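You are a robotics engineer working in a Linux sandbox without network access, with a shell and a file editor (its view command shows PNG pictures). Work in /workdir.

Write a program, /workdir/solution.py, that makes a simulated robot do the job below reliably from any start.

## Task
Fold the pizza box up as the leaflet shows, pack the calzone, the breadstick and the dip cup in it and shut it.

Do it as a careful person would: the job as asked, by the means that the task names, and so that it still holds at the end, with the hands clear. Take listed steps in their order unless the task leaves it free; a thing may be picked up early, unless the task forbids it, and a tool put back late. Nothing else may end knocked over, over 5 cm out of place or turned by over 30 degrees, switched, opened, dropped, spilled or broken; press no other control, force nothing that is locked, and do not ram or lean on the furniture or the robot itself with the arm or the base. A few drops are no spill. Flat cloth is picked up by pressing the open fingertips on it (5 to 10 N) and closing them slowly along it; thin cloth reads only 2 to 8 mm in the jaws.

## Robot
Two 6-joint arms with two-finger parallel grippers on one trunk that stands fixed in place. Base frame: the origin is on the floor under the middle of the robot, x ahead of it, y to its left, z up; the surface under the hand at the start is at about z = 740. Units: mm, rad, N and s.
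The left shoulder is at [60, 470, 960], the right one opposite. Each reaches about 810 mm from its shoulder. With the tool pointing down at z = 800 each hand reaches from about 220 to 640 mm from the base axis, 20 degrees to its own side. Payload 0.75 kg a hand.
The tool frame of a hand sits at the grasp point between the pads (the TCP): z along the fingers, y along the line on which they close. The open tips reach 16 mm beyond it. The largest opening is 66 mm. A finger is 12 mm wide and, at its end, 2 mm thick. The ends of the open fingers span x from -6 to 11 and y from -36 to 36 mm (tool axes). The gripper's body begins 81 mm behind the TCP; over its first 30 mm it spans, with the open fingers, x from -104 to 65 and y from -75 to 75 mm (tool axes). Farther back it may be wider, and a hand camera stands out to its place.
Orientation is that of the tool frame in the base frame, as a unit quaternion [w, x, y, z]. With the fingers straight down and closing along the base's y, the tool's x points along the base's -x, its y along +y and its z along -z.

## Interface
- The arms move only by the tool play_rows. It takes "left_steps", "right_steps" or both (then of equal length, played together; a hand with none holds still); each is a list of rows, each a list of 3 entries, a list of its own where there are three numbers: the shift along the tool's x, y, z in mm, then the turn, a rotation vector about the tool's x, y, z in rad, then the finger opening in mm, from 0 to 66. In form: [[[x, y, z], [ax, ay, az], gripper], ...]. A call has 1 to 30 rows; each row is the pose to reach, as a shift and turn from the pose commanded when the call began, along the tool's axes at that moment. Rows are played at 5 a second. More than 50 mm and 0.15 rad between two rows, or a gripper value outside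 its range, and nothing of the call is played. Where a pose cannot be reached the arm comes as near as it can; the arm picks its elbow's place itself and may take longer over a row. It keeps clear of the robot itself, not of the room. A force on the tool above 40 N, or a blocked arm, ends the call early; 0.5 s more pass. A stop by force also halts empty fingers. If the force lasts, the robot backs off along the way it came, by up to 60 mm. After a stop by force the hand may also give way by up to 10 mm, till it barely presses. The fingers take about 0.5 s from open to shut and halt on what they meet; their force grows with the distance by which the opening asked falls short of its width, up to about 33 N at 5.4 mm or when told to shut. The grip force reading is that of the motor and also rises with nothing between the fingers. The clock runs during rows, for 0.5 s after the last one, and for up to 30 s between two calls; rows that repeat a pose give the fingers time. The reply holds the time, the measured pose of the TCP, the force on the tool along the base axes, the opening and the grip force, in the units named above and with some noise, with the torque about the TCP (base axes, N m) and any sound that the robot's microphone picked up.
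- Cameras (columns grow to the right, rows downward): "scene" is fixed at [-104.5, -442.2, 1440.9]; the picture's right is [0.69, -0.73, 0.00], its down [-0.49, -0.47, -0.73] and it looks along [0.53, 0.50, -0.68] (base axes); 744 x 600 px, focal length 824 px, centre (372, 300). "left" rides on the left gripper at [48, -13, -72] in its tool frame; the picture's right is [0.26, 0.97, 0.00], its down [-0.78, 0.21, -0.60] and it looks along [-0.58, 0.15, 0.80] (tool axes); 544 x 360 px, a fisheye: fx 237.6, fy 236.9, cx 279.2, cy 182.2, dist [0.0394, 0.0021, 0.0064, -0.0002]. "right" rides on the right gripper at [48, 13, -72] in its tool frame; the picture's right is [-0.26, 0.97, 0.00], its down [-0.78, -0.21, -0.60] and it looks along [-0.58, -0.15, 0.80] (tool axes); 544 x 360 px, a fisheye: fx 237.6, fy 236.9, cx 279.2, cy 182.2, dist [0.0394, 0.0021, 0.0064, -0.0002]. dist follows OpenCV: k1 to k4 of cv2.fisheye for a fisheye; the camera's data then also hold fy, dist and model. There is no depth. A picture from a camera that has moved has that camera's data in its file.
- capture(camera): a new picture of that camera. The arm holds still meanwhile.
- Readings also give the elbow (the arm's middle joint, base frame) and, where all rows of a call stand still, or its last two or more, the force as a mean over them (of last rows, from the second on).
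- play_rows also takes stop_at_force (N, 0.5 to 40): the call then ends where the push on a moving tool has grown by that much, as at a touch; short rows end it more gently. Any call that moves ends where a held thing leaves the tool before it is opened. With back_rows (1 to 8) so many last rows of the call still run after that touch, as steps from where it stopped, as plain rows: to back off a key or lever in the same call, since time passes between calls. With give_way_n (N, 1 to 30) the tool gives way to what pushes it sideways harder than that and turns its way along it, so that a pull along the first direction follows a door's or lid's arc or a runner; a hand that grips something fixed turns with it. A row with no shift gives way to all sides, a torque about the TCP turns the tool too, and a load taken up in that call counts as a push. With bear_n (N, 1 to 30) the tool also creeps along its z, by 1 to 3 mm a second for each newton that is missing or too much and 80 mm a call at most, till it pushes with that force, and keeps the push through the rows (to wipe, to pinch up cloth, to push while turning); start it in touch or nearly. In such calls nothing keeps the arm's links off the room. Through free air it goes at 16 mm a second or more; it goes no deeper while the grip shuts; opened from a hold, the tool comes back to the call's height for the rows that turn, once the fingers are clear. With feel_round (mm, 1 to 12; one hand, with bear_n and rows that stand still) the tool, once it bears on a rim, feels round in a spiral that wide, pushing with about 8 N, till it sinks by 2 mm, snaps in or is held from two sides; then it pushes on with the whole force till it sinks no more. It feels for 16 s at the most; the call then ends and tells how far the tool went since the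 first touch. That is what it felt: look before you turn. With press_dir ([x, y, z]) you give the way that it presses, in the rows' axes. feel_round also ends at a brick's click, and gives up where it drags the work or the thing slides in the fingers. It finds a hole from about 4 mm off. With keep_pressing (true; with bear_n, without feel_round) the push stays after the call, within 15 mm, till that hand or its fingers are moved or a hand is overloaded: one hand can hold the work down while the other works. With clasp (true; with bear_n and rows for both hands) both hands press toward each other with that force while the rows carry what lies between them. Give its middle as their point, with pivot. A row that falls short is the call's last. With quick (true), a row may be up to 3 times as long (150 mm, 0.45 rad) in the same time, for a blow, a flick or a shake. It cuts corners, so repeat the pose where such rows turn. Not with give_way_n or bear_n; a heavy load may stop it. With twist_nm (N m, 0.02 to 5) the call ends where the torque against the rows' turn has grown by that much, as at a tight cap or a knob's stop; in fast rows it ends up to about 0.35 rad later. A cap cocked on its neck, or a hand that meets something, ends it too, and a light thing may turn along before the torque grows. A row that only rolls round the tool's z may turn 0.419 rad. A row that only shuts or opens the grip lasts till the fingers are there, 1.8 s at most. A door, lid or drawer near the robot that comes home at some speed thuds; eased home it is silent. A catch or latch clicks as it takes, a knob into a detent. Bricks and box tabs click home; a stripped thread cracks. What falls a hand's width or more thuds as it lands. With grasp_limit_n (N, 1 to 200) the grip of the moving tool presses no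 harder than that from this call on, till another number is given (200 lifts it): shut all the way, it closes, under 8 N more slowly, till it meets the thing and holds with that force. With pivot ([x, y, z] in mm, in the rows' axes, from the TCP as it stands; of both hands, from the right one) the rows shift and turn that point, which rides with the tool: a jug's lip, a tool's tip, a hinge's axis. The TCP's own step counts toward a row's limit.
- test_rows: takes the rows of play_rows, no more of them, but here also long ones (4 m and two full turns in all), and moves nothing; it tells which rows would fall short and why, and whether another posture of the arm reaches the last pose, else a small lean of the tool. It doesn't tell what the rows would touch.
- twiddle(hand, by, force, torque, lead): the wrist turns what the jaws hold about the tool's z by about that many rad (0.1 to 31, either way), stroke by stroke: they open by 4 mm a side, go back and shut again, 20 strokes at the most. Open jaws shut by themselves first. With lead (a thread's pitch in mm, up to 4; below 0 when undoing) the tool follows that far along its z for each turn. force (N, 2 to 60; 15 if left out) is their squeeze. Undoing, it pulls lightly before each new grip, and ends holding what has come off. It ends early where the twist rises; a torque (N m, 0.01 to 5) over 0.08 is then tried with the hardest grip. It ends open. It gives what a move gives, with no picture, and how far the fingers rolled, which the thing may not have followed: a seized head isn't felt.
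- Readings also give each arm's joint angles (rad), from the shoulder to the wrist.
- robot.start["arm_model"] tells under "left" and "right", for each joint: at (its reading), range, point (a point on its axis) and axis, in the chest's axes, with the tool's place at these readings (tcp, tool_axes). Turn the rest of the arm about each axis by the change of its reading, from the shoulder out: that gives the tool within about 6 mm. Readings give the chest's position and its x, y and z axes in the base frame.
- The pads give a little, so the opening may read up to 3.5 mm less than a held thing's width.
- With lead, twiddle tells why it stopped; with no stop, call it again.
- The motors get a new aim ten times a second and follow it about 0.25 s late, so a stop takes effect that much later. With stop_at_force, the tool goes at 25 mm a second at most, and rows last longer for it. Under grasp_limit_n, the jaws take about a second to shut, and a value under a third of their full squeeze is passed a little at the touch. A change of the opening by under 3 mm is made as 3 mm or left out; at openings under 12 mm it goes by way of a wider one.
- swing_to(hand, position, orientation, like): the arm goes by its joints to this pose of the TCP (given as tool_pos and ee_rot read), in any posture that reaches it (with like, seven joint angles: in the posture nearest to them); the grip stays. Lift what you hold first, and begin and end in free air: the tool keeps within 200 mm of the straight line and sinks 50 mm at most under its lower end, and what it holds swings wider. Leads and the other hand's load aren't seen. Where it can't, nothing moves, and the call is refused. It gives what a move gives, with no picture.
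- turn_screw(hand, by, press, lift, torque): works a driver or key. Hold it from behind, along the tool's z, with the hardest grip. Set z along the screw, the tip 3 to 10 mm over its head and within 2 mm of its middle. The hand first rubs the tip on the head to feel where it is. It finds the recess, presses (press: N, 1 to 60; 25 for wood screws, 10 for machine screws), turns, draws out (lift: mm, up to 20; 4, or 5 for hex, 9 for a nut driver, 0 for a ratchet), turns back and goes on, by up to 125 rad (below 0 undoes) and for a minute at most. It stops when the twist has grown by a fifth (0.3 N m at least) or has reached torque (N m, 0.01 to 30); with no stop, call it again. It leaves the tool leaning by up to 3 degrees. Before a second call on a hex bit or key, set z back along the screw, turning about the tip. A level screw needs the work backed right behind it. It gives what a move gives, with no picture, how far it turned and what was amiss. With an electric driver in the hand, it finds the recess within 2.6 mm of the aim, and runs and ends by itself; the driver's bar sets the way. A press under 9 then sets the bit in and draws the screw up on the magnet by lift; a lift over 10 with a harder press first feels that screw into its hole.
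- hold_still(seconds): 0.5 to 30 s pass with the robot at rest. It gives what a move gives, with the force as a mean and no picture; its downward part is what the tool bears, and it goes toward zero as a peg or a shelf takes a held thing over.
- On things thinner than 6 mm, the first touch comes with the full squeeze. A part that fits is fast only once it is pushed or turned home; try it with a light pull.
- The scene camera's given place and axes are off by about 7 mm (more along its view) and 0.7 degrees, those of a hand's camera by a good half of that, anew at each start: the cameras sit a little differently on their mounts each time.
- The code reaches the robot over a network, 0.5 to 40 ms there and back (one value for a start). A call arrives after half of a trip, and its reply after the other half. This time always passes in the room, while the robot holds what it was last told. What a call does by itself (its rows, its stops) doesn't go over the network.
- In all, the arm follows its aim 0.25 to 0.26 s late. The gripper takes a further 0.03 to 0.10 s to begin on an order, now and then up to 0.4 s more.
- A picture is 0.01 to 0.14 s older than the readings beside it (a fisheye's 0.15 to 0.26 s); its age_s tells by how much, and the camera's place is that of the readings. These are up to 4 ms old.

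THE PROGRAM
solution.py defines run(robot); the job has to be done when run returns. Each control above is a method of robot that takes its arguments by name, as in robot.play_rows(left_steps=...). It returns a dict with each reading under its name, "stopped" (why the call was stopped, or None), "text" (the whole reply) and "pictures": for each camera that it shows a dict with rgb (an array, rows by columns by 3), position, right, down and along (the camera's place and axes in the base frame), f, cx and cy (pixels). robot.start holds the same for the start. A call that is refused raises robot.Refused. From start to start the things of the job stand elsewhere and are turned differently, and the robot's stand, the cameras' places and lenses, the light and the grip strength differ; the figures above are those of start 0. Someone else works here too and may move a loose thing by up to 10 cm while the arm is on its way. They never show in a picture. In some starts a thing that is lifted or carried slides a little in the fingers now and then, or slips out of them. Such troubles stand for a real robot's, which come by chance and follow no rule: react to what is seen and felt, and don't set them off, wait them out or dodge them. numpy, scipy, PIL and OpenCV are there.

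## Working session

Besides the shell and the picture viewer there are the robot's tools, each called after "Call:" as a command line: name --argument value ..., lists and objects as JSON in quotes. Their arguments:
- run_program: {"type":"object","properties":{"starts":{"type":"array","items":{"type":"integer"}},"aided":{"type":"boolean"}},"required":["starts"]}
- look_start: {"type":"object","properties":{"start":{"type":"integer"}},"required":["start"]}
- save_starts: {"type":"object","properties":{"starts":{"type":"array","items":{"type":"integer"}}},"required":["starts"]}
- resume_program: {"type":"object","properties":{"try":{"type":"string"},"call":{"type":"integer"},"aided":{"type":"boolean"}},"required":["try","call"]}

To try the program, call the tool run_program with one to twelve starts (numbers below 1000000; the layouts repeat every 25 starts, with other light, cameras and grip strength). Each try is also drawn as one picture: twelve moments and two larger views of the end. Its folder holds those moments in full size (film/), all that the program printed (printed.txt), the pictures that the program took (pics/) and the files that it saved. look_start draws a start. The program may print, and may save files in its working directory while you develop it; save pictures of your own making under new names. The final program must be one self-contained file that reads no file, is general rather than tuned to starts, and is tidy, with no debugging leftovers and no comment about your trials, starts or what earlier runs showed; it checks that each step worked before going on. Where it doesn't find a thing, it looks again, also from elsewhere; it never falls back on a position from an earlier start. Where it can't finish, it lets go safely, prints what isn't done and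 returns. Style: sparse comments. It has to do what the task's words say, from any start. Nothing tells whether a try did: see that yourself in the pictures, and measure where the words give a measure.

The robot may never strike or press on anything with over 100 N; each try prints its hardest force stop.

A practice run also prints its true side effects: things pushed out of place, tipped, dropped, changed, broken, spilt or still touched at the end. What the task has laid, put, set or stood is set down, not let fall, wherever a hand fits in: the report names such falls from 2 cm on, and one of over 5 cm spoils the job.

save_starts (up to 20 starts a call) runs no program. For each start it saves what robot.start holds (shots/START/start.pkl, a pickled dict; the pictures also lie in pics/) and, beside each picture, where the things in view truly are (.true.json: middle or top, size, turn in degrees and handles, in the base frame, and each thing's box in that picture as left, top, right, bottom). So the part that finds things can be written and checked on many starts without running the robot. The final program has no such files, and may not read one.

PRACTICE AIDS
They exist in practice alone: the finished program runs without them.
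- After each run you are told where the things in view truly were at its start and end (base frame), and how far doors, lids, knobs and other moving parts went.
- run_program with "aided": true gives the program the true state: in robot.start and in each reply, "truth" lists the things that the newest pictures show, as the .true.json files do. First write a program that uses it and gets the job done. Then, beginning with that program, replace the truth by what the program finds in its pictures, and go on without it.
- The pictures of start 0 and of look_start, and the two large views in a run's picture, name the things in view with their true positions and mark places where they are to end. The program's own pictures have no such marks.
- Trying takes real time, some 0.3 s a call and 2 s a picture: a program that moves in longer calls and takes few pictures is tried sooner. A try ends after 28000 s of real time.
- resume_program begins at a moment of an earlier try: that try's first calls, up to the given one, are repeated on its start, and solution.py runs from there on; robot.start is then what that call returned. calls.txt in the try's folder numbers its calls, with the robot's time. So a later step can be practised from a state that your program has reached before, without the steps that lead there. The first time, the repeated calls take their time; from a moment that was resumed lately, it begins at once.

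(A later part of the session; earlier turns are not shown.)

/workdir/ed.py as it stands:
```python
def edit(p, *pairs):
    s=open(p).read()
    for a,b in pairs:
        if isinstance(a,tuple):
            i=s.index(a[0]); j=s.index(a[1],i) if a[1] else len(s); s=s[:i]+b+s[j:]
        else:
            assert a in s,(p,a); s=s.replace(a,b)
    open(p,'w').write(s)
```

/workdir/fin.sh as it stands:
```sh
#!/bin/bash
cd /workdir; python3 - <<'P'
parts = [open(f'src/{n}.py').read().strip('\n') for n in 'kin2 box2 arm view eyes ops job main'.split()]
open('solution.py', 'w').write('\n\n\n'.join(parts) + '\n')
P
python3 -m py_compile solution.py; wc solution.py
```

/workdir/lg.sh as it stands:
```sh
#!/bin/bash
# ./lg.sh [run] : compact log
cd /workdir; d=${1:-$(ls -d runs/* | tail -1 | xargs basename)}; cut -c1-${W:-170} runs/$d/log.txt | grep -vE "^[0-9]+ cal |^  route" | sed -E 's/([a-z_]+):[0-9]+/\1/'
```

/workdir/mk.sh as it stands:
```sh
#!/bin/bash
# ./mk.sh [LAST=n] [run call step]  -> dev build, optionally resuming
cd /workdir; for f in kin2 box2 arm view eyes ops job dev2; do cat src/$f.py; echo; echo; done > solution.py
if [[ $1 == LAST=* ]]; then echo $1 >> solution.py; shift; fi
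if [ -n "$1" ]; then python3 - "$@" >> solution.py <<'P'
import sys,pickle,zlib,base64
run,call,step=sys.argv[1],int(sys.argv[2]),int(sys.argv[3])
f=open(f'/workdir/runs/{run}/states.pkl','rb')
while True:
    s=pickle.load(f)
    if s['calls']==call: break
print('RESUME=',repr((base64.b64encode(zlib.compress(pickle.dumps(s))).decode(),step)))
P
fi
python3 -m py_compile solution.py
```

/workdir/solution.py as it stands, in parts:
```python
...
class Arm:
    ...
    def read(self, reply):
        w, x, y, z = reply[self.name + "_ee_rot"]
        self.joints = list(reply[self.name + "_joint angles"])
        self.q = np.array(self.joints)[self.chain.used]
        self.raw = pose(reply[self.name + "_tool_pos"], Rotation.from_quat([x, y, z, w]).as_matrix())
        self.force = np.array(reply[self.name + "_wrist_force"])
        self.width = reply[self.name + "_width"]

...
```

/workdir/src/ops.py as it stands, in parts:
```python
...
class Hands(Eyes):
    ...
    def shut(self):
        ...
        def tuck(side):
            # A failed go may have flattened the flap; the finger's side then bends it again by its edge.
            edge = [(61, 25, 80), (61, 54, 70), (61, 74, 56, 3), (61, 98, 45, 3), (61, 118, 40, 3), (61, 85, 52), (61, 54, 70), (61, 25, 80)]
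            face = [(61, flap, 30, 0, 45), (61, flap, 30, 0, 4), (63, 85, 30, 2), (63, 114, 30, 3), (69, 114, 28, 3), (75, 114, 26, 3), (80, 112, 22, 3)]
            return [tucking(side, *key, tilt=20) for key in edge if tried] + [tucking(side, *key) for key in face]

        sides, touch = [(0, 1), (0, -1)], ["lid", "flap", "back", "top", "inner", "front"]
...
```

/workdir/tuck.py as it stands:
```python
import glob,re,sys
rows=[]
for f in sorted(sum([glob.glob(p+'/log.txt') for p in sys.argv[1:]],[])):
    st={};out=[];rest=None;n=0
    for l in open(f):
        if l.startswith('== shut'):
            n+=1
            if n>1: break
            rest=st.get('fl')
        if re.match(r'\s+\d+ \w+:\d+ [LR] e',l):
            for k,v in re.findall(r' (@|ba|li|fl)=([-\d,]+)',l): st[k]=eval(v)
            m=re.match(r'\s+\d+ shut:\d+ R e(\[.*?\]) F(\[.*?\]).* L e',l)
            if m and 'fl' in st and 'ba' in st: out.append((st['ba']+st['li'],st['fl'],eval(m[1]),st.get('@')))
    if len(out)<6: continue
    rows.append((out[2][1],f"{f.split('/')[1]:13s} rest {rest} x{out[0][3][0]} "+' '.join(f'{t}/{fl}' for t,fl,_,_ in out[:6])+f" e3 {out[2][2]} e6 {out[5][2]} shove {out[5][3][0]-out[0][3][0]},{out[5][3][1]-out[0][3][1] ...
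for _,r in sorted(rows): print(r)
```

Call:
resume_program --try "runs/109_start347" --call 555 --aided true

```text
start 347: the program ran to its end; ended at 1377 s after 49 calls; force stops 0; side effects: none; picture: runs/113_start347/film.png
truly, at the start (base frame, mm): pizza box middle [489.0, 179.0, 741.0], turned 12.0 degrees; calzone middle [532.0, -199.0, 761.0], turned -77.0 degrees; pizza box inside top [488.0, 181.0, 743.0], turned 12.0 degrees; breadstick middle [616.0, -189.0, 760.0], turned -90.0 degrees; dip cup middle [695.0, -181.0, 762.0], turned -74.0 degrees; pizza box left side middle [379.0, 156.0, 741.0], turned to 0.0 degrees (shut 90.0, open 0.0); pizza box left front ear middle [403.0, 41.0, 741.0], turned to -0.0 degrees (shut 90.0, open 0.0); pizza box left back ear middle [355.0, 270.0, 741.0], turned to 0.0 degrees (shut 90.0, open 0.0); pizza box front wall middle [513.0, 64.0, 741.0], turned to -0.0 degrees (shut 90.0, open 0.0); pizza box wall top middle [518.0, 36.0, 741.0], turned to -0.0 degrees (shut 90.0, open 0.0); pizza box back wall middle [465.0, 294.0, 741.0], turned to -0.0 degrees (shut 90.0, open 0.0); pizza box inner wall middle [524.0, 8.0, 741.0], turned to 0.0 degrees (shut 90.0, open 0.0); pizza box left lid wing middle [341.0, 386.0, 741.0], turned to 0.0 degrees (shut 90.0, open 0.0); pizza box right side middle [598.0, 202.0, 741.0], turned to 0.0 degrees (shut 90.0, open 0.0); pizza box right front ear middle [622.0, 87.0, 741.0], turned to -0.0 degrees (shut 90.0, open 0.0); pizza box lid middle [442.0, 403.0, 741.0], turned to 0.0 degrees (shut 90.0, open 0.0)
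truly, at the end (base frame, mm): pizza box inside top [435.0, 33.0, 743.0], turned 2.0 degrees; scrap tray middle [470.0, 710.0, 751.0], turned -90.0 degrees; pizza box back wall middle [431.0, 124.0, 767.0], turned to 87.6 degrees (shut 90.0, open 0.0); pizza box wall top middle [438.0, -57.0, 793.0], turned to 89.4 degrees (shut 90.0, open 0.0); pizza box front wall middle [438.0, -60.0, 767.0], turned to 89.4 degrees (shut 90.0, open 0.0); serving board middle [616.0, -190.0, 745.0], turned -84.0 degrees; pizza box lid middle [434.0, 38.0, 791.0], turned to 93.6 degrees (shut 90.0, open 0.0); pizza box inner wall middle [438.0, -53.0, 767.0], turned to 89.8 degrees (shut 90.0, open 0.0); pizza box left lid wing middle [352.0, 32.0, 771.0], turned to 88.6 degrees (shut 90.0, open 0.0)
truly, parts that move: pizza box left side turns from 90 (shut) to 0 (open) degrees: 0 at the start, 0 to 89.5 on the way, 89.5 at the end; pizza box left front ear turns from 90 (shut) to 0 (open) degrees: -0 at the start, -0 to 89.6 on the way, 89.6 at the end; pizza box left back ear turns from 90 (shut) to 0 (open) degrees: 0 at the start, 0 to 89.8 on the way, 89.4 at the end; pizza box front wall turns from 90 (shut) to 0 (open) degrees: -0 at the start, -0 to 89.5 on the way, 89.4 at the end; pizza box wall top turns from 90 (shut) to 0 (open) degrees: -0 at the start, -0 to 89.4 on the way, 89.4 at the end; pizza box back wall turns from 90 (shut) to 0 (open) degrees: -0 at the start, -0 to 90.3 on the way, 87.6 at the end; pizza box inner wall turns from 90 (shut) to 0 (open) degrees: 0 at the start, 0 to 89.8 on the way, 89.8 at the end; pizza box left lid wing turns from 90 (shut) to 0 (open) degrees: 0 at the start, 0 to 89 on the way, 88.6 at the end
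ALL DONE
604 calls 166 s @=435,31,2 fr=89 to=89 in=90 ba=88 li=94 fl=86 ns=90 nfe=90 nbe=89 nw=89 fs=89 ffe=90 fbe=90 fw=89 cal=[410,4,754,-85,0] bre=[478,38,753,-87,0] dip=[411,83,756,2,0] ser=[616,-190,745,-84,0]
```

```bash
cd /workdir && ./lg.sh | sed -E 's/ (cal|bre|dip)=\[[^]]*\]?//g' | head -44 | tail -34
```

```text
  plan bring the lid over [1]
  plan tuck the flap in [1]
  plan press the front wall []
565 glance r 50/62 s6 d=[7,3] 1 fl=57/38
  566 press_front R e[2,0,1] F[-7,-5,4] w30.0/0 
  567 press_front R e[2,0,-1] F[0,0,12] w30.0/0 fr=90
  569 shut L e[0,2,-4] F[-7,6,4] w64.4/1 ba=90 li=65 nbe=90 fbe=90
  570 shut R e[-1,1,4] F[8,5,-6] w30.0/0 @=432,38,1 fr=89 ba=89 li=66
  572 shut R e[1,0,2] F[-7,-6,2] w0.0/26 L e[-4,-6,-4] F[-6,5,4] w64.2/0 @=430,32,1 ba=88 li=68 nbe=89 fbe=89
  573 shut R e[1,-7,-6] F[-9,-11,0] w0.0/26 L e[-4,-5,-3] F[-6,7,6] w64.3/0 @=431,31,2 ba=86 fl=58
  574 shut R e[3,-7,-7] F[-9,-13,-3] w0.0/26 L e[-2,-6,0] F[-5,6,8] w64.8/2 @=434,30,3 ba=88 li=62 fl=99 nbe=90 fbe=90 d
  575 shut R e[5,-7,-4] F[-12,-16,-1] w0.0/26 L e[0,-4,0] F[-6,7,11] w64.6/1 @=436,29,3 ba=86 li=64 fl=116 nbe=89 fbe=89
  576 shut R e[1,0,1] F[10,10,-3] w0.0/26 L e[-1,-5,-1] F[-3,3,4] w64.1/0 @=434,28,2 ba=84 li=67 fl=88
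  577 shut R e[-1,2,0] F[11,9,-3] w0.0/26 L e[-3,-7,-1] F[-3,2,3] w64.2/0 li=68 fl=59
  578 shut R e[-2,1,0] F[7,5,-4] w0.0/26 L e[-3,-8,-1] F[-3,3,3] w64.2/0 
  579 shut R e[0,1,3] F[6,3,0] w0.0/26 L e[-3,-8,-1] F[-2,3,3] w64.2/0 li=69
  580 shut R e[0,1,2] F[-7,-7,3] w0.0/26 L e[-3,-8,-1] F[-2,2,3] w64.2/0 
  581 shut R e[2,-3,0] F[-8,-7,4] w0.0/25 L e[-3,-7,-1] F[-1,2,4] w64.3/0 @=435,29,2 ba=85 li=72 fl=84
  582 shut R e[5,-5,2] F[-7,-10,4] w0.0/26 L e[-2,-6,-1] F[-2,2,5] w64.4/1 @=436,30,3 li=70 fl=117
  583 shut R e[3,1,2] F[3,-2,4] w0.0/26 L e[-2,-6,3] F[-6,6,9] w65.0/3 li=71 fl=121
  584 shut R e[1,2,2] F[4,-2,1] w0.0/25 L e[-2,-6,3] F[-1,2,9] w64.9/2 @=435,31,2 ba=86 li=76 fl=123
  585 shut R e[0,3,2] F[2,-1,2] w0.0/26 L e[-2,-7,4] F[-5,5,10] w65.0/3 li=80 fl=122
  586 shut L e[-2,-7,4] F[-2,2,12] w65.4/3 li=81 fl=124
  587 shut R e[0,1,1] F[9,6,-6] w0.0/26 ba=87 li=87 fl=91
  588 shut L e[-4,-5,-3] F[0,-1,6] w64.7/1 ba=88 li=92 fl=87
  589 shut R e[-1,0,1] F[0,0,-6] w0.0/26 
  plan press the lid [1]
  591 press_lid R e[-3,0,-3] F[-3,-2,2] w0.0/26 li=93 fl=86
  592 press_lid L e[2,0,-2] F[0,-1,-5] w64.2/0 fbe=90
  593 press_lid R e[1,1,1] F[8,6,-4] w0.0/25 li=94
599 inspect l 337/380 s0 d=[8,4] 0 li=92/94
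!! withdraw None
  600 back_off L e[1,0,0] F[-16,4,1] w64.2/0 
  601 back_off L e[1,0,-1] F[-16,3,0] w64.2/0 
```

```bash
cd /workdir && cp -r src bak/src_113 && ./mk.sh && echo 'MAXCALL=1100' >> solution.py
```

```text
(no output)
```

Call:
run_program --starts '[372,361,366,374,363,352]' --aided true

```text
start 372: the program ran to its end; ended at 1417 s after 630 calls; force stops 0; side effects: none; picture: runs/114_start372/film.png
truly, at the start (base frame, mm): pizza box middle [488.0, 179.0, 741.0], turned 12.0 degrees; calzone middle [532.0, -199.0, 761.0], turned -77.0 degrees; pizza box inside top [488.0, 181.0, 743.0], turned 12.0 degrees; breadstick middle [616.0, -189.0, 760.0], turned -90.0 degrees; dip cup middle [696.0, -180.0, 762.0], turned -74.0 degrees; pizza box left side middle [379.0, 156.0, 741.0], turned to 0.0 degrees (shut 90.0, open 0.0); pizza box left front ear middle [403.0, 41.0, 741.0], turned to -0.0 degrees (shut 90.0, open 0.0); pizza box left back ear middle [355.0, 271.0, 741.0], turned to 0.0 degrees (shut 90.0, open 0.0); pizza box front wall middle [513.0, 64.0, 741.0], turned to -0.0 degrees (shut 90.0, open 0.0); pizza box back wall middle [464.0, 294.0, 741.0], turned to -0.0 degrees (shut 90.0, open 0.0); pizza box wall top middle [518.0, 36.0, 741.0], turned to -0.0 degrees (shut 90.0, open 0.0); pizza box left lid wing middle [341.0, 386.0, 741.0], turned to 0.0 degrees (shut 90.0, open 0.0); pizza box inner wall middle [524.0, 8.0, 741.0], turned to 0.0 degrees (shut 90.0, open 0.0)
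truly, at the end (base frame, mm): pizza box middle [423.0, 34.0, 741.0], turned 0.0 degrees; pizza box inside top [422.0, 36.0, 743.0], turned 0.0 degrees; scrap tray middle [470.0, 710.0, 751.0], turned -90.0 degrees; pizza box back wall middle [422.0, 127.0, 767.0], turned to 87.6 degrees (shut 90.0, open 0.0); pizza box wall top middle [423.0, -54.0, 793.0], turned to 89.4 degrees (shut 90.0, open 0.0); pizza box lid middle [422.0, 41.0, 790.0], turned to 93.9 degrees (shut 90.0, open 0.0); pizza box left lid wing middle [340.0, 38.0, 770.0], turned to 89.5 degrees (shut 90.0, open 0.0); pizza box front wall middle [423.0, -58.0, 767.0], turned to 89.4 degrees (shut 90.0, open 0.0); serving board middle [616.0, -189.0, 745.0], turned -84.0 degrees; pizza box left side middle [336.0, 34.0, 767.0], turned to 89.5 degrees (shut 90.0, open 0.0); pizza box inner wall middle [423.0, -50.0, 767.0], turned to 89.8 degrees (shut 90.0, open 0.0)
truly, parts that move: pizza box left side turns from 90 (shut) to 0 (open) degrees: 0 at the start, 0 to 161.9 on the way, 89.5 at the end; pizza box left front ear turns from 90 (shut) to 0 (open) degrees: -0 at the start, -74.6 to 151.7 on the way, 89.6 at the end; pizza box left back ear turns from 90 (shut) to 0 (open) degrees: 0 at the start, -74.9 to 150.1 on the way, 89.5 at the end; pizza box front wall turns from 90 (shut) to 0 (open) degrees: -0 at the start, -8.9 to 90.5 on the way, 89.4 at the end; pizza box back wall turns from 90 (shut) to 0 (open) degrees: -0 at the start, -1.9 to 90.5 on the way, 87.6 at the end; pizza box wall top turns from 90 (shut) to 0 (open) degrees: -0 at the start, -0.3 to 97.2 on the way, 89.4 at the end; pizza box left lid wing turns from 90 (shut) to 0 (open) degrees: 0 at the start, 0 to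 172 on the way, 89.5 at the end; pizza box inner wall turns from 90 (shut) to 0 (open) degrees: 0 at the start, 0 to 103.2 on the way, 89.8 at the end
cal 14 misfit 3.8 d=[7,6] 0  edge 336.0
!! 300 fold the near wing the finger slid off the edge
!! 528 pack the dip cup the dip cup has moved
ALL DONE
630 calls 2227 s @=423,34,0 fr=89 to=89 in=90 ba=88 li=94 fl=86 ns=90 nfe=90 nbe=90 nw=90 fs=90 ffe=90 fbe=90 fw=89 cal=[395,10,754,-88,0] bre=[465,38,753,-90,0] dip=[400,87,756,21,0] ser=[616,-189,745,-84,0]

start 361: the program ran to its end; ended at 1496 s after 668 calls; force stops 1, the hardest at 40 N; side effects: none; picture: runs/114_start361/film.png
truly, at the start (base frame, mm): pizza box middle [381.0, 63.0, 741.0], turned 21.0 degrees; calzone middle [437.0, -267.0, 761.0], turned -78.0 degrees; pizza box inside top [380.0, 64.0, 743.0], turned 21.0 degrees; breadstick middle [522.0, -260.0, 760.0], turned -91.0 degrees; dip cup middle [602.0, -252.0, 762.0], turned -75.0 degrees; pizza box back wall middle [339.0, 172.0, 741.0], turned to -0.0 degrees (shut 90.0, open 0.0); pizza box left side middle [276.0, 22.0, 741.0], turned to 0.0 degrees (shut 90.0, open 0.0); pizza box left back ear middle [235.0, 132.0, 741.0], turned to 0.0 degrees (shut 90.0, open 0.0); pizza box right side middle [486.0, 103.0, 741.0], turned to -0.0 degrees (shut 90.0, open 0.0); pizza box front wall middle [423.0, -47.0, 741.0], turned to -0.0 degrees (shut 90.0, open 0.0); pizza box right back ear middle [444.0, 212.0, 741.0], turned to 0.0 degrees (shut 90.0, open 0.0); pizza box left front ear middle [318.0, -87.0, 741.0], turned to -0.0 degrees (shut 90.0, open 0.0); pizza box wall top middle [433.0, -74.0, 741.0], turned to -0.0 degrees (shut 90.0, open 0.0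); pizza box inner wall middle [444.0, -100.0, 741.0], turned to -0.0 degrees (shut 90.0, open 0.0); pizza box lid middle [299.0, 277.0, 741.0], turned to -0.0 degrees (shut 90.0, open 0.0); serving board middle [522.0, -260.0, 745.0], turned -85.0 degrees
truly, at the end (base frame, mm): pizza box middle [383.0, 97.0, 741.0], turned 0.0 degrees; scrap tray middle [370.0, 642.0, 751.0], turned -88.0 degrees; pizza box back wall middle [383.0, 190.0, 767.0], turned to 87.6 degrees (shut 90.0, open 0.0); serving board middle [522.0, -260.0, 745.0], turned -85.0 degrees; pizza box lid middle [383.0, 104.0, 790.0], turned to 93.9 degrees (shut 90.0, open 0.0); pizza box left lid wing middle [301.0, 101.0, 770.0], turned to 89.1 degrees (shut 90.0, open 0.0); pizza box left side middle [296.0, 97.0, 767.0], turned to 89.5 degrees (shut 90.0, open 0.0); pizza box right side middle [470.0, 98.0, 767.0], turned to 89.5 degrees (shut 90.0, open 0.0)
truly, parts that move: pizza box back wall turns from 90 (shut) to 0 (open) degrees: -0 at the start, -1.4 to 90.5 on the way, 87.6 at the end; pizza box left side turns from 90 (shut) to 0 (open) degrees: 0 at the start, 0 to 163.3 on the way, 89.5 at the end; pizza box left back ear turns from 90 (shut) to 0 (open) degrees: 0 at the start, -78.8 to 143.2 on the way, 89.4 at the end; pizza box right side turns from 90 (shut) to 0 (open) degrees: -0 at the start, -0 to 162.6 on the way, 89.5 at the end; pizza box front wall turns from 90 (shut) to 0 (open) degrees: -0 at the start, -3.4 to 90.5 on the way, 89.4 at the end; pizza box right back ear turns from 90 (shut) to 0 (open) degrees: 0 at the start, -77.5 to 141.8 on the way, 89.5 at the end; pizza box left front ear turns from 90 (shut) to 0 (open) degrees: -0 at the start,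 -78.8 to 143.7 on the way, 89.6 at the end; pizza box wall top turns from 90 (shut) to 0 (open) degrees: -0 at the start, -0.1 to 96.9 on the way, 90.3 at the end
cal 14 misfit 3.7 d=[1,-2] 0  edge 232.0
!! 122 fold the far side a move was cut short
!! 219 fold the far front ear the left arm finds no way to turn the far front ear in
!! 329 fold the near wing the finger slid off the edge
!! 403 fold the far wing the finger slid off the edge
!! 428 fold the far wing the finger slid off the edge
ALL DONE
668 calls 2459 s @=383,97,0 fr=89 to=90 in=89 ba=88 li=94 fl=86 ns=90 nfe=90 nbe=89 nw=89 fs=90 ffe=90 fbe=90 fw=93 cal=[349,68,754,-88,0] bre=[418,96,753,-90,0] dip=[356,144,756,23,0] ser=[522,-260,745,-85,0]

start 366: the program ran to its end; ended at 1725 s after 771 calls; force stops 1, the hardest at 40 N; side effects: none; picture: runs/114_start366/film.png
truly, at the start (base frame, mm): pizza box middle [425.0, 203.0, 741.0], turned 37.0 degrees; calzone middle [535.0, -71.0, 761.0], turned 112.0 degrees; pizza box inside top [423.0, 204.0, 743.0], turned 37.0 degrees; breadstick middle [453.0, -92.0, 760.0], turned 99.0 degrees; dip cup middle [375.0, -112.0, 762.0], turned 115.0 degrees; pizza box left side middle [335.0, 135.0, 741.0], turned to 0.0 degrees (shut 90.0, open 0.0); pizza box left back ear middle [265.0, 228.0, 741.0], turned to 0.0 degrees (shut 90.0, open 0.0); pizza box back wall middle [353.0, 296.0, 741.0], turned to -0.0 degrees (shut 90.0, open 0.0); pizza box left front ear middle [407.0, 41.0, 741.0], turned to -0.0 degrees (shut 90.0, open 0.0); pizza box front wall middle [496.0, 110.0, 741.0], turned to -0.0 degrees (shut 90.0, open 0.0); serving board middle [453.0, -92.0, 745.0], turned 105.0 degrees; pizza box left lid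 wing middle [202.0, 326.0, 741.0], turned to 0.0 degrees (shut 90.0, open 0.0); pizza box wall top middle [513.0, 87.0, 741.0], turned to -0.0 degrees (shut 90.0, open 0.0); pizza box right side middle [514.0, 271.0, 741.0], turned to 0.0 degrees (shut 90.0, open 0.0); pizza box lid middle [285.0, 385.0, 741.0], turned to 0.0 degrees (shut 90.0, open 0.0); pizza box inner wall middle [530.0, 64.0, 741.0], turned to 0.0 degrees (shut 90.0, open 0.0)
truly, at the end (base frame, mm): pizza box back wall middle [382.0, 181.0, 767.0], turned to 87.6 degrees (shut 90.0, open 0.0); pizza box right back ear middle [440.0, 176.0, 767.0], turned to 89.5 degrees (shut 90.0, open 0.0); pizza box lid middle [380.0, 96.0, 790.0], turned to 94.0 degrees (shut 90.0, open 0.0); pizza box left lid wing middle [298.0, 95.0, 770.0], turned to 89.1 degrees (shut 90.0, open 0.0); pizza box left side middle [293.0, 90.0, 767.0], turned to 89.6 degrees (shut 90.0, open 0.0); pizza box right lid wing middle [463.0, 91.0, 770.0], turned to 89.2 degrees (shut 90.0, open 0.0); pizza box right side middle [467.0, 87.0, 767.0], turned to 89.5 degrees (shut 90.0, open 0.0); serving board middle [453.0, -92.0, 745.0], turned 105.0 degrees
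truly, parts that move: pizza box left side turns from 90 (shut) to 0 (open) degrees: 0 at the start, 0 to 162.8 on the way, 89.6 at the end; pizza box left back ear turns from 90 (shut) to 0 (open) degrees: 0 at the start, -78.4 to 149.5 on the way, 89.4 at the end; pizza box back wall turns from 90 (shut) to 0 (open) degrees: -0 at the start, -1.9 to 90.5 on the way, 87.6 at the end; pizza box left front ear turns from 90 (shut) to 0 (open) degrees: -0 at the start, -78.1 to 150.3 on the way, 89.6 at the end; pizza box front wall turns from 90 (shut) to 0 (open) degrees: -0 at the start, -5.5 to 90.5 on the way, 89.4 at the end; pizza box left lid wing turns from 90 (shut) to 0 (open) degrees: 0 at the start, 0 to 172 on the way, 89.1 at the end; pizza box wall top turns from 90 (shut) to 0 (open) degrees: -0 at the start, -0 to 96.7 on the way, 89.7 at the end; pizza box right side turns from 90 (shut) to 0 (open) degrees: 0 at the start, 0 to 163 on the way, 89.5 at the end
cal 14 misfit 6.6 d=[-1,6] 1  edge 176.0
!! 327 crease the wall's top the right arm finds no way to crease the wall's top
!! 464 fold the far wing the finger slid off the edge
!! 483 fold the far wing the finger slid off the edge
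!! 508 fold the far wing the finger slid off the edge
ALL DONE
771 calls 2702 s @=380,89,-1 fr=89 to=90 in=90 ba=88 li=94 fl=86 ns=90 nfe=90 nbe=89 nw=89 fs=90 ffe=90 fbe=90 fw=89 cal=[352,57,754,86,0] bre=[422,89,753,90,0] dip=[358,133,756,36,0] ser=[453,-92,745,105,0]

start 374: the program ran to its end; ended at 1421 s after 642 calls; force stops 1, the hardest at 44 N; side effects: none; picture: runs/114_start374/film.png
truly, at the start (base frame, mm): pizza box middle [491.0, 118.0, 741.0], turned -9.0 degrees; calzone middle [417.0, -189.0, 761.0], turned -77.0 degrees; pizza box inside top [491.0, 120.0, 743.0], turned -9.0 degrees; breadstick middle [502.0, -180.0, 760.0], turned -90.0 degrees; dip cup middle [581.0, -172.0, 762.0], turned -74.0 degrees; serving board middle [502.0, -180.0, 745.0], turned -84.0 degrees; pizza box inner wall middle [464.0, -54.0, 741.0], turned to 0.0 degrees (shut 90.0, open 0.0); pizza box wall top middle [468.0, -26.0, 741.0], turned to -0.0 degrees (shut 90.0, open 0.0); pizza box left side middle [380.0, 135.0, 741.0], turned to 0.0 degrees (shut 90.0, open 0.0); pizza box front wall middle [473.0, 2.0, 741.0], turned to -0.0 degrees (shut 90.0, open 0.0); pizza box left front ear middle [362.0, 19.0, 741.0], turned to -0.0 degrees (shut 90.0, open 0.0); pizza box left back ear middle [398.0, 251.0, 741.0], turned to 0.0 degrees (shut 90.0, open 0.0); pizza box right front ear middle [583.0, -15.0, 741.0], turned to -0.0 degrees (shut 90.0, open 0.0); pizza box back wall middle [508.0, 234.0, 741.0], turned to -0.0 degrees (shut 90.0, open 0.0); pizza box left lid wing middle [425.0, 364.0, 741.0], turned to 0.0 degrees (shut 90.0, open 0.0)
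truly, at the end (base frame, mm): pizza box middle [376.0, 92.0, 741.0], turned 0.0 degrees; scrap tray middle [420.0, 660.0, 751.0], turned -90.0 degrees; pizza box back wall middle [376.0, 185.0, 767.0], turned to 87.6 degrees (shut 90.0, open 0.0); pizza box lid middle [376.0, 99.0, 791.0], turned to 93.1 degrees (shut 90.0, open 0.0); serving board middle [502.0, -180.0, 745.0], turned -84.0 degrees; pizza box left lid wing middle [294.0, 96.0, 771.0], turned to 89.1 degrees (shut 90.0, open 0.0); pizza box left side middle [289.0, 92.0, 767.0], turned to 89.4 degrees (shut 90.0, open 0.0); pizza box right lid wing middle [459.0, 96.0, 771.0], turned to 89.2 degrees (shut 90.0, open 0.0); pizza box right side middle [463.0, 92.0, 767.0], turned to 89.4 degrees (shut 90.0, open 0.0)
truly, parts that move: pizza box inner wall turns from 90 (shut) to 0 (open) degrees: 0 at the start, 0 to 109.1 on the way, 90.3 at the end; pizza box wall top turns from 90 (shut) to 0 (open) degrees: -0 at the start, -0.2 to 96.4 on the way, 88.9 at the end; pizza box left side turns from 90 (shut) to 0 (open) degrees: 0 at the start, 0 to 163.3 on the way, 89.4 at the end; pizza box front wall turns from 90 (shut) to 0 (open) degrees: -0 at the start, -4.3 to 90.5 on the way, 89.4 at the end; pizza box left front ear turns from 90 (shut) to 0 (open) degrees: -0 at the start, -78.8 to 150.4 on the way, 89.6 at the end; pizza box left back ear turns from 90 (shut) to 0 (open) degrees: 0 at the start, -78.8 to 143.3 on the way, 89.5 at the end; pizza box right front ear turns from 90 (shut) to 0 (open) degrees: -0 at the start, -78.2 to 141.4 on the way, 89.6 at the end; pizza box back wall turns from 90 (shut) to 0 (open) degrees: -0 at the start, -1.9 to 90.5 on the way, 87.6 at the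 end
cal 14 misfit 4.8 d=[3,4] 1  edge 280.0
!! 83 fold the near side the finger slid off the edge
!! 349 fold the near wing a move was cut short
!! 406 fold the far wing the finger slid off the edge
!! 449 fold the flap the finger slid off the edge
ALL DONE
642 calls 2344 s @=376,92,0 fr=89 to=89 in=90 ba=88 li=93 fl=87 ns=89 nfe=90 nbe=90 nw=89 fs=89 ffe=90 fbe=90 fw=89 cal=[345,64,754,-90,0] bre=[416,93,753,-90,0] dip=[350,140,756,19,0] ser=[502,-180,745,-84,0]

start 363: the program ran to its end; ended at 1357 s after 606 calls; force stops 1, the hardest at 40 N; side effects: none; picture: runs/114_start363/film.png
truly, at the start (base frame, mm): pizza box middle [397.0, 9.0, 741.0], turned 4.0 degrees; calzone middle [331.0, -291.0, 761.0], turned -83.0 degrees; pizza box inside top [397.0, 10.0, 743.0], turned 4.0 degrees; breadstick middle [416.0, -290.0, 760.0], turned -96.0 degrees; dip cup middle [496.0, -290.0, 762.0], turned -80.0 degrees; pizza box left side middle [285.0, 1.0, 741.0], turned to 0.0 degrees (shut 90.0, open 0.0); pizza box left back ear middle [277.0, 118.0, 741.0], turned to 0.0 degrees (shut 90.0, open 0.0); pizza box left front ear middle [293.0, -116.0, 741.0], turned to -0.0 degrees (shut 90.0, open 0.0); pizza box back wall middle [389.0, 126.0, 741.0], turned to -0.0 degrees (shut 90.0, open 0.0); pizza box front wall middle [405.0, -108.0, 741.0], turned to -0.0 degrees (shut 90.0, open 0.0); pizza box wall top middle [406.0, -137.0, 741.0], turned to -0.0 degrees (shut 90.0, open 0.0); pizza box inner wall middle [408.0, -165.0, 741.0], turned to 0.0 degrees (shut 90.0, open 0.0); pizza box right side middle [509.0, 16.0, 741.0], turned to 0.0 degrees (shut 90.0, open 0.0); pizza box left lid wing middle [279.0, 234.0,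 741.0], turned to 0.0 degrees (shut 90.0, open 0.0); pizza box right back ear middle [501.0, 133.0, 741.0], turned to 0.0 degrees (shut 90.0, open 0.0); pizza box lid middle [381.0, 238.0, 741.0], turned to 0.0 degrees (shut 90.0, open 0.0)
truly, at the end (base frame, mm): pizza box middle [380.0, 96.0, 741.0], turned -1.0 degrees; serving board middle [416.0, -290.0, 745.0], turned -90.0 degrees; scrap tray middle [370.0, 645.0, 751.0], turned -92.0 degrees; pizza box back wall middle [382.0, 189.0, 767.0], turned to 87.6 degrees (shut 90.0, open 0.0); pizza box lid middle [380.0, 103.0, 790.0], turned to 94.3 degrees (shut 90.0, open 0.0); pizza box left lid wing middle [298.0, 103.0, 770.0], turned to 89.3 degrees (shut 90.0, open 0.0); pizza box left side middle [293.0, 98.0, 767.0], turned to 89.6 degrees (shut 90.0, open 0.0); pizza box right side middle [467.0, 94.0, 767.0], turned to 89.6 degrees (shut 90.0, open 0.0)
truly, parts that move: pizza box left side turns from 90 (shut) to 0 (open) degrees: 0 at the start, 0 to 163.3 on the way, 89.6 at the end; pizza box left back ear turns from 90 (shut) to 0 (open) degrees: 0 at the start, -78.8 to 142.4 on the way, 89.5 at the end; pizza box left front ear turns from 90 (shut) to 0 (open) degrees: -0 at the start, -78.8 to 149.7 on the way, 89.6 at the end; pizza box back wall turns from 90 (shut) to 0 (open) degrees: -0 at the start, -1.6 to 90.5 on the way, 87.6 at the end; pizza box front wall turns from 90 (shut) to 0 (open) degrees: -0 at the start, -6.6 to 90.5 on the way, 89.4 at the end; pizza box wall top turns from 90 (shut) to 0 (open) degrees: -0 at the start, -0.1 to 95.4 on the way, 90.5 at the end; pizza box inner wall turns from 90 (shut) to 0 (open) degrees: 0 at the start, 0 to 110 on the way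, 88.7 at the end; pizza box right side turns from 90 (shut) to 0 (open) degrees: 0 at the start, 0 to 163 on the way, 89.6 at the end
cal 14 misfit 4.0 d=[0,-5] -0  edge 232.0
!! 109 fold the far side a move was cut short
!! 322 fold the near wing the finger slid off the edge
ALL DONE
606 calls 2370 s @=380,96,-1 fr=89 to=90 in=89 ba=88 li=94 fl=86 ns=90 nfe=90 nbe=90 nw=89 fs=90 ffe=90 fbe=90 fw=89 cal=[347,70,754,-89,0] bre=[419,97,753,-91,0] dip=[353,144,756,-46,0] ser=[416,-290,745,-90,0]

start 352: the program ran to its end; ended at 1338 s after 586 calls; force stops 0; side effects: none; picture: runs/114_start352/film.png
truly, at the start (base frame, mm): pizza box middle [382.0, 43.0, 741.0], turned -19.0 degrees; calzone middle [368.0, -244.0, 761.0], turned -88.0 degrees; pizza box inside top [382.0, 45.0, 743.0], turned -19.0 degrees; breadstick middle [453.0, -251.0, 760.0], turned -101.0 degrees; dip cup middle [533.0, -258.0, 762.0], turned -85.0 degrees; pizza box left side middle [275.0, 79.0, 741.0], turned to 0.0 degrees (shut 90.0, open 0.0); pizza box back wall middle [419.0, 154.0, 741.0], turned to -0.0 degrees (shut 90.0, open 0.0); pizza box left back ear middle [313.0, 190.0, 741.0], turned to 0.0 degrees (shut 90.0, open 0.0); pizza box front wall middle [344.0, -68.0, 741.0], turned to -0.0 degrees (shut 90.0, open 0.0); pizza box left front ear middle [238.0, -32.0, 741.0], turned to -0.0 degrees (shut 90.0, open 0.0); pizza box right side middle [488.0, 7.0, 741.0], turned to 0.0 degrees (shut 90.0, open 0.0); pizza box wall top middle [335.0, -95.0, 741.0], turned to -0.0 degrees (shut 90.0, open 0.0); serving board middle [453.0, -251.0, 745.0], turned -95.0 degrees; pizza box right back ear middle [525.0, 118.0, 741.0], turned to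 0.0 degrees (shut 90.0, open 0.0); pizza box inner wall middle [326.0, -122.0, 741.0], turned to 0.0 degrees (shut 90.0, open 0.0); pizza box right front ear middle [450.0, -104.0, 741.0], turned to -0.0 degrees (shut 90.0, open 0.0)
truly, at the end (base frame, mm): pizza box middle [384.0, 81.0, 741.0], turned -2.0 degrees; serving board middle [453.0, -251.0, 745.0], turned -95.0 degrees; pizza box back wall middle [388.0, 173.0, 767.0], turned to 87.6 degrees (shut 90.0, open 0.0); pizza box lid middle [384.0, 88.0, 790.0], turned to 93.7 degrees (shut 90.0, open 0.0); pizza box left side middle [297.0, 84.0, 767.0], turned to 89.7 degrees (shut 90.0, open 0.0); pizza box right lid wing middle [466.0, 81.0, 770.0], turned to 88.6 degrees (shut 90.0, open 0.0); pizza box right side middle [470.0, 77.0, 767.0], turned to 89.5 degrees (shut 90.0, open 0.0)
truly, parts that move: pizza box left side turns from 90 (shut) to 0 (open) degrees: 0 at the start, 0 to 162.5 on the way, 89.7 at the end; pizza box back wall turns from 90 (shut) to 0 (open) degrees: -0 at the start, -1.9 to 90.5 on the way, 87.6 at the end; pizza box left back ear turns from 90 (shut) to 0 (open) degrees: 0 at the start, -76.6 to 150.6 on the way, 89.5 at the end; pizza box front wall turns from 90 (shut) to 0 (open) degrees: -0 at the start, -4.8 to 90.5 on the way, 89.4 at the end; pizza box left front ear turns from 90 (shut) to 0 (open) degrees: -0 at the start, -76.3 to 150.2 on the way, 89.6 at the end; pizza box right side turns from 90 (shut) to 0 (open) degrees: 0 at the start, 0 to 161.8 on the way, 89.5 at the end; pizza box wall top turns from 90 (shut) to 0 (open) degrees: -0 at the start, -0.1 to 97.4 on the way, 90.9 at the end; pizza box right back ear turns from 90 (shut) to 0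 (open) degrees: 0 at the start, -72.9 to 142.5 on the way, 89.5 at the end
cal 14 misfit 3.5 d=[-2,3] 1  edge 176.0
!! 304 fold the near wing the finger slid off the edge
!! 521 pack the breadstick the breadstick is not in the fingers
ALL DONE
586 calls 2089 s @=384,81,-2 fr=89 to=91 in=88 ba=88 li=94 fl=86 ns=90 nfe=90 nbe=90 nw=89 fs=90 ffe=90 fbe=90 fw=89 cal=[351,55,754,-89,0] bre=[427,80,753,-92,0] dip=[360,133,756,-111,0] ser=[453,-251,745,-95,0]
```

```bash
cd /workdir && python3 tuck.py 'runs/114*' | cut -c1-200; ./fin.sh; python3 -m pyflakes solution.py 2>&1 | head; grep -n "#" solution.py | head -20; awk 'length>150' solution.py | wc -l; grep -nE "open\(|pickle|truth|print\(" solution.py
```

```text
114_start363  rest 56 x380 152/56 156/77 156/107 158/112 164/115 167/113 e3 [8,-5,1] e6 [3,0,4] shove 1,2
114_start366  rest 58 x380 152/58 156/78 156/112 157/116 162/120 166/119 e3 [7,-6,1] e6 [3,0,2] shove 1,1
114_start372  rest 62 x421 153/61 156/84 157/112 158/117 163/120 166/120 e3 [6,-6,0] e6 [2,1,3] shove 2,1
114_start361  rest 60 x384 152/60 156/82 156/115 158/116 163/118 167/118 e3 [5,-3,0] e6 [2,2,4] shove 0,0
114_start374  rest 65 x377 151/65 153/86 154/115 157/117 162/117 166/115 e3 [3,-1,2] e6 [-1,3,3] shove 0,0
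114_start352  rest 62 x384 148/67 153/89 152/119 155/120 161/121 164/119 e3 [3,-2,2] e6 [0,2,5] shove 0,2
 1911 12173 98249 solution.py
python3.13: No module named pyflakes
1603:            # A failed go may have flattened the flap; the finger's side then bends it again by its edge.
1
1908:            print(f"Stopped: {trouble}. Not done: {', '.join(what for _, what in STEPS[done:])}.")
1911:    print("The box is folded, packed and shut.")
```

```bash
cd /workdir && sed -n 280,390p src/ops.py; head -30 src/kin2.py
```

```text
        first, upright = self.box.angles[name], self.box.angles[wall]

        def at(way, angle, side=min(upright, 80), width=0, lead=0):
            sign, lean = way
            bent = self.box.bent({name: angle, wall: side})
            spot = apply(bent.frame(name), PANELS[name].point(125 * PANELS[wall].out[0], 36, CARD / 2))
            normal = bent.bent({name: angle + lead}).frame(name)[:3, 2]
            away = unit((spot - arm.chain.shoulder) * [1, 1, 0])
            step = finger(spot, axes(away * np.tan(rad(lean)) - Z, sign * normal), width)
            step.box = bent
            return step

        def steps(way):
            start, end = at(way, first, upright, 26), at(way, 86, 88, 16)
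            return [start.moved(Z * 45), start, *[at(way, a) for a in np.linspace(first, top, 6)[1:]], end, end.moved(Z * 45)]

        ways = [(lean / 20, (sign, lean)) for sign in (1, -1) for lean in (0, 4, 8, 12)]
        way = self.plan_held(arm, ways, steps, f"turn the {name} in", [name, wall], FRONT_SPOTS)
        above, start, *_, end, away = self.approach(arm, steps, way)
        self.go(arm, above, start, pace=15)
        self.take_card(arm, 22)
        path = [at(way, a, lead=np.interp(a - first, [0, 30], [0, 8])) for a in np.linspace(first, top, 12)]
        self.expect({name: 85})
        self.go(arm, *path, *[at(way, a, s) for a, s in ((140, 80), (112, 83), (86, 88))], angle=0.14)
        if arm.width > 0.8:
            self.fixed[name] = 85
        self.do({arm: [end] * 2 + arm.line([end, away])})

    def take_wall(self, arm, name, beside, later=()):
        """Grip a side wall from above."""
        def steps(way):
            across, lean, sign = way
            spot = apply(self.box.frame(name), PANELS[name].point(across, 26, CARD / 2))
            step = finger(spot, self.box.place[:3, :3] @ turn(-X * rad(lean)) @ axes(-Z, sign * X), 24)
            there = [Step(place @ inv(self.box.place) @ step.T, 24, box=Box(place, self.box.angles)) for place in later]
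            return [step.moved(Z * 60), step, *there, *[step.moved(Z * 60) for step in there]]

        ways = [(abs(across + 10) / 100 + abs(lean) / 100, (across, lean, sign))
                for across in (-10, 10, -35, 35) for lean in (0, 15, 30, 42, -15, -30) for sign in (1, -1)]
        self.let_go(arm)
        way = self.plan(arm, ways, steps, f"grip the {name}", [name], beside)
        if beside is NOTHING:
            self.make_room(arm, steps(way))
        self.go(arm, *self.approach(arm, steps, way)[:2], pace=15)
        self.take_card(arm, 25)

    def carry(self, goal, arm, name):
        """Slide the box to a place by one of its standing walls."""
        self.let_go(self.other(arm))
        self.take_wall(arm, name, NOTHING, [goal])
        start, held = self.box.place, arm.step
        self.go(arm, *[Step(blend(start, goal, s) @ inv(start) @ held.T, 0) for s in np.linspace(0, 1, 5)], pace=9, angle=0.05)
        self.box, free = Box(goal, self.box.angles), arm.step.moved(width=24)
        self.do({arm: [free] * 2 + arm.line([free, free.moved(Z * 60)])[1:]})

    def raise_front(self, arm):
        """While the other hand lifts the box a little, get under the front panels and push them upright."""
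        other = self.other(arm)

        def under(way, reach):
            across, lean, side, height = way
            return corner(apply(self.box.place, [across, reach - 198.7, height]), self.lean_axes(44, lean, side), 0)

        def at(way, angle, clear=0, load=0):
            across, lean, side, _ = way
            bent = self.box.bent({"front": angle, "top": 6 * load, "inner": 6 * load})
            step = against(bent, "inner", across, 30, self.lean_axes(45 - angle / 6, lean, side))
            return step.moved(-clear * bent.place[:3, 1], push=bent.frame("inner")[:3, 2] * load * 1.5)

        def steps(way):
            start, end = under(way, -14), at(way, 45, 15)
            return [start.moved(Z * 45), start, at(way, 45), at(way, 89, load=1), end, end.moved(Z * 50)]

        self.let_go(arm)
        ways = [(cost + height / 50, (*way, height)) for cost, way in FRONT_WAYS for height in (6, 14, 22)]
        way = self.plan(arm, ways, steps, "raise the front wall", DOUBLE_WALL, NOTHING)
        self.take_wall(other, "near side", self.swept(arm, steps(way)))
        above, start, _, _, end, away = self.approach(arm, steps, way)
        self.go(arm, above, start, pace=15)
        held = other.step
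        self.go(other, held.moved(Z * (22 + 1.4 * way[3])), pace=10)
        self.go(arm, under(way, 12), pace=8)
        self.do({other: other.line([held, held.moved(push=-Z * 12)], 8), arm: arm.line([at(way, 18 + way[3] / 3)], 8)})
        self.expect({"front": 38, "top": 10})
        self.go(arm, *[at(way, a, load=2 if a < 40 else 1) for a in np.linspace(30, 89, 5)], pace=12)
        self.go(arm, at(way, 70, load=0.4), at(way, 55), end, away, pace=20)
        self.do({other: [held] + [held.moved(width=24)] * 2 + other.line([held.moved(Z * 60, 24)])[1:]})

    def crease_top(self, arm):
        """Bend the wall's top crease well past square; only then will the tabs sink into their slots."""
        other, forward = self.other(arm), -self.box.place[:3, 1]

        def at(way, angle, load=0):
            across, lean, side = way
            bent = self.box.bent({"front": 0, "top": angle, "inner": 8 * load})
            return against(bent, "inner", across, 24, self.lean_axes(47, lean, side), 0, 140 * load)

        def steps(way):
            start = at(way, 45).moved(45 * forward + Z * 8)
            return [start.moved(Z * 60), start, at(way, 45), at(way, 80, 1), at(way, 114, 1)]

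        self.let_go(arm)
        self.let_go(other)
        way = self.plan(arm, FRONT_WAYS, steps, "crease the wall's top", DOUBLE_WALL, NOTHING)
        self.make_room(arm, steps(way))
        above, start, under, *path = self.approach(arm, steps, way)
        self.go(arm, above, start, under, pace=15)
        self.hold(other, WALL_SPOTS, self.swept(arm, [under, *path]), [path[-1].box], ["front", "top"], 25)
        self.expect({"front": 14, "top": 54})
        self.go(arm, *[at(way, a, 1) for a in (60, 75, 90, 102, 114)], at(way, 90, 0.5), at(way, 60), under, pace=8)
        self.let_go(other)
from collections import namedtuple
from contextlib import suppress

import numpy as np
import cv2
from scipy.ndimage import binary_fill_holes, label
from scipy.optimize import least_squares
from scipy.spatial import cKDTree
from scipy.spatial.distance import cdist
from scipy.spatial.transform import Rotation

X, Y, Z = np.eye(3)
rad, deg = np.radians, np.degrees


def unit(v):
    v = np.asarray(v, float)
    return v / np.linalg.norm(v)


def turn(vector):
    return cv2.Rodrigues(np.asarray(vector, float))[0]


def turn_of(R):
    return Rotation.from_matrix(R).as_rotvec()


def cross(a, b):
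    return np.array([a[1] * b[2] - a[2] * b[1], a[2] * b[0] - a[0] * b[2], a[0] * b[1] - a[1] * b[0]])
```

```bash
cd /workdir && cp -r src bak/src_114 && cp solution.py final_114.py && python3 - <<'P'
import ast,re,collections
s=open('solution.py').read(); t=ast.parse(s)
words=collections.Counter(re.findall(r'[A-Za-z_]\w*',s))
names=set()
for n in ast.walk(t):
    if isinstance(n,(ast.FunctionDef,ast.ClassDef)): names.add(n.name)
    if isinstance(n,ast.alias): names.add(n.asname or n.name)
    if isinstance(n,ast.Name) and isinstance(n.ctx,ast.Store): names.add(n.id)
    if isinstance(n,ast.Attribute) and isinstance(n.ctx,ast.Store): names.add(n.attr)
print('once:',[n for n in names if words[n]<2])
for f in ast.walk(t):
    if isinstance(f,ast.FunctionDef):
        st={n.id for n in ast.walk(f) if isinstance(n,ast.Name) and isinstance(n.ctx,ast.Store)}|{a.arg for a in f.args.args}
        ld={n.id for n in ast.walk(f) if isinstance(n,ast.Name) and isinstance(n.ctx,ast.Load)}
        u=st-ld-{'_','self'}
        if u: print(f.name,u)
print([ (i+1,len(l)) for i,l in enumerate(s.split('\n')) if len(l)>145])
P
```

```text
once: ['run']
[(1605, 153)]
```

```bash
cd /workdir && python3 - <<'P'
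from ed import edit
edit('src/ops.py',
 ('''            face = [(61, flap, 30, 0, 45), (61, flap, 30, 0, 4), (63, 85, 30, 2), (63, 114, 30, 3), (69, 114, 28, 3), (75, 114, 26, 3), (80, 112, 22, 3)]
''','''            face = [(61, flap, 30, 0, 45), (61, flap, 30, 0, 4), (63, 85, 30, 2), (63, 114, 30, 3),
                    (69, 114, 28, 3), (75, 114, 26, 3), (80, 112, 22, 3)]
'''))
P
./fin.sh; cp solution.py final_114.py; cp src/ops.py bak/src_114/; md5sum solution.py
```

```text
 1912 12173 98269 solution.py
94de9c077ef669adfad2a63fbecd00a1  solution.py
```

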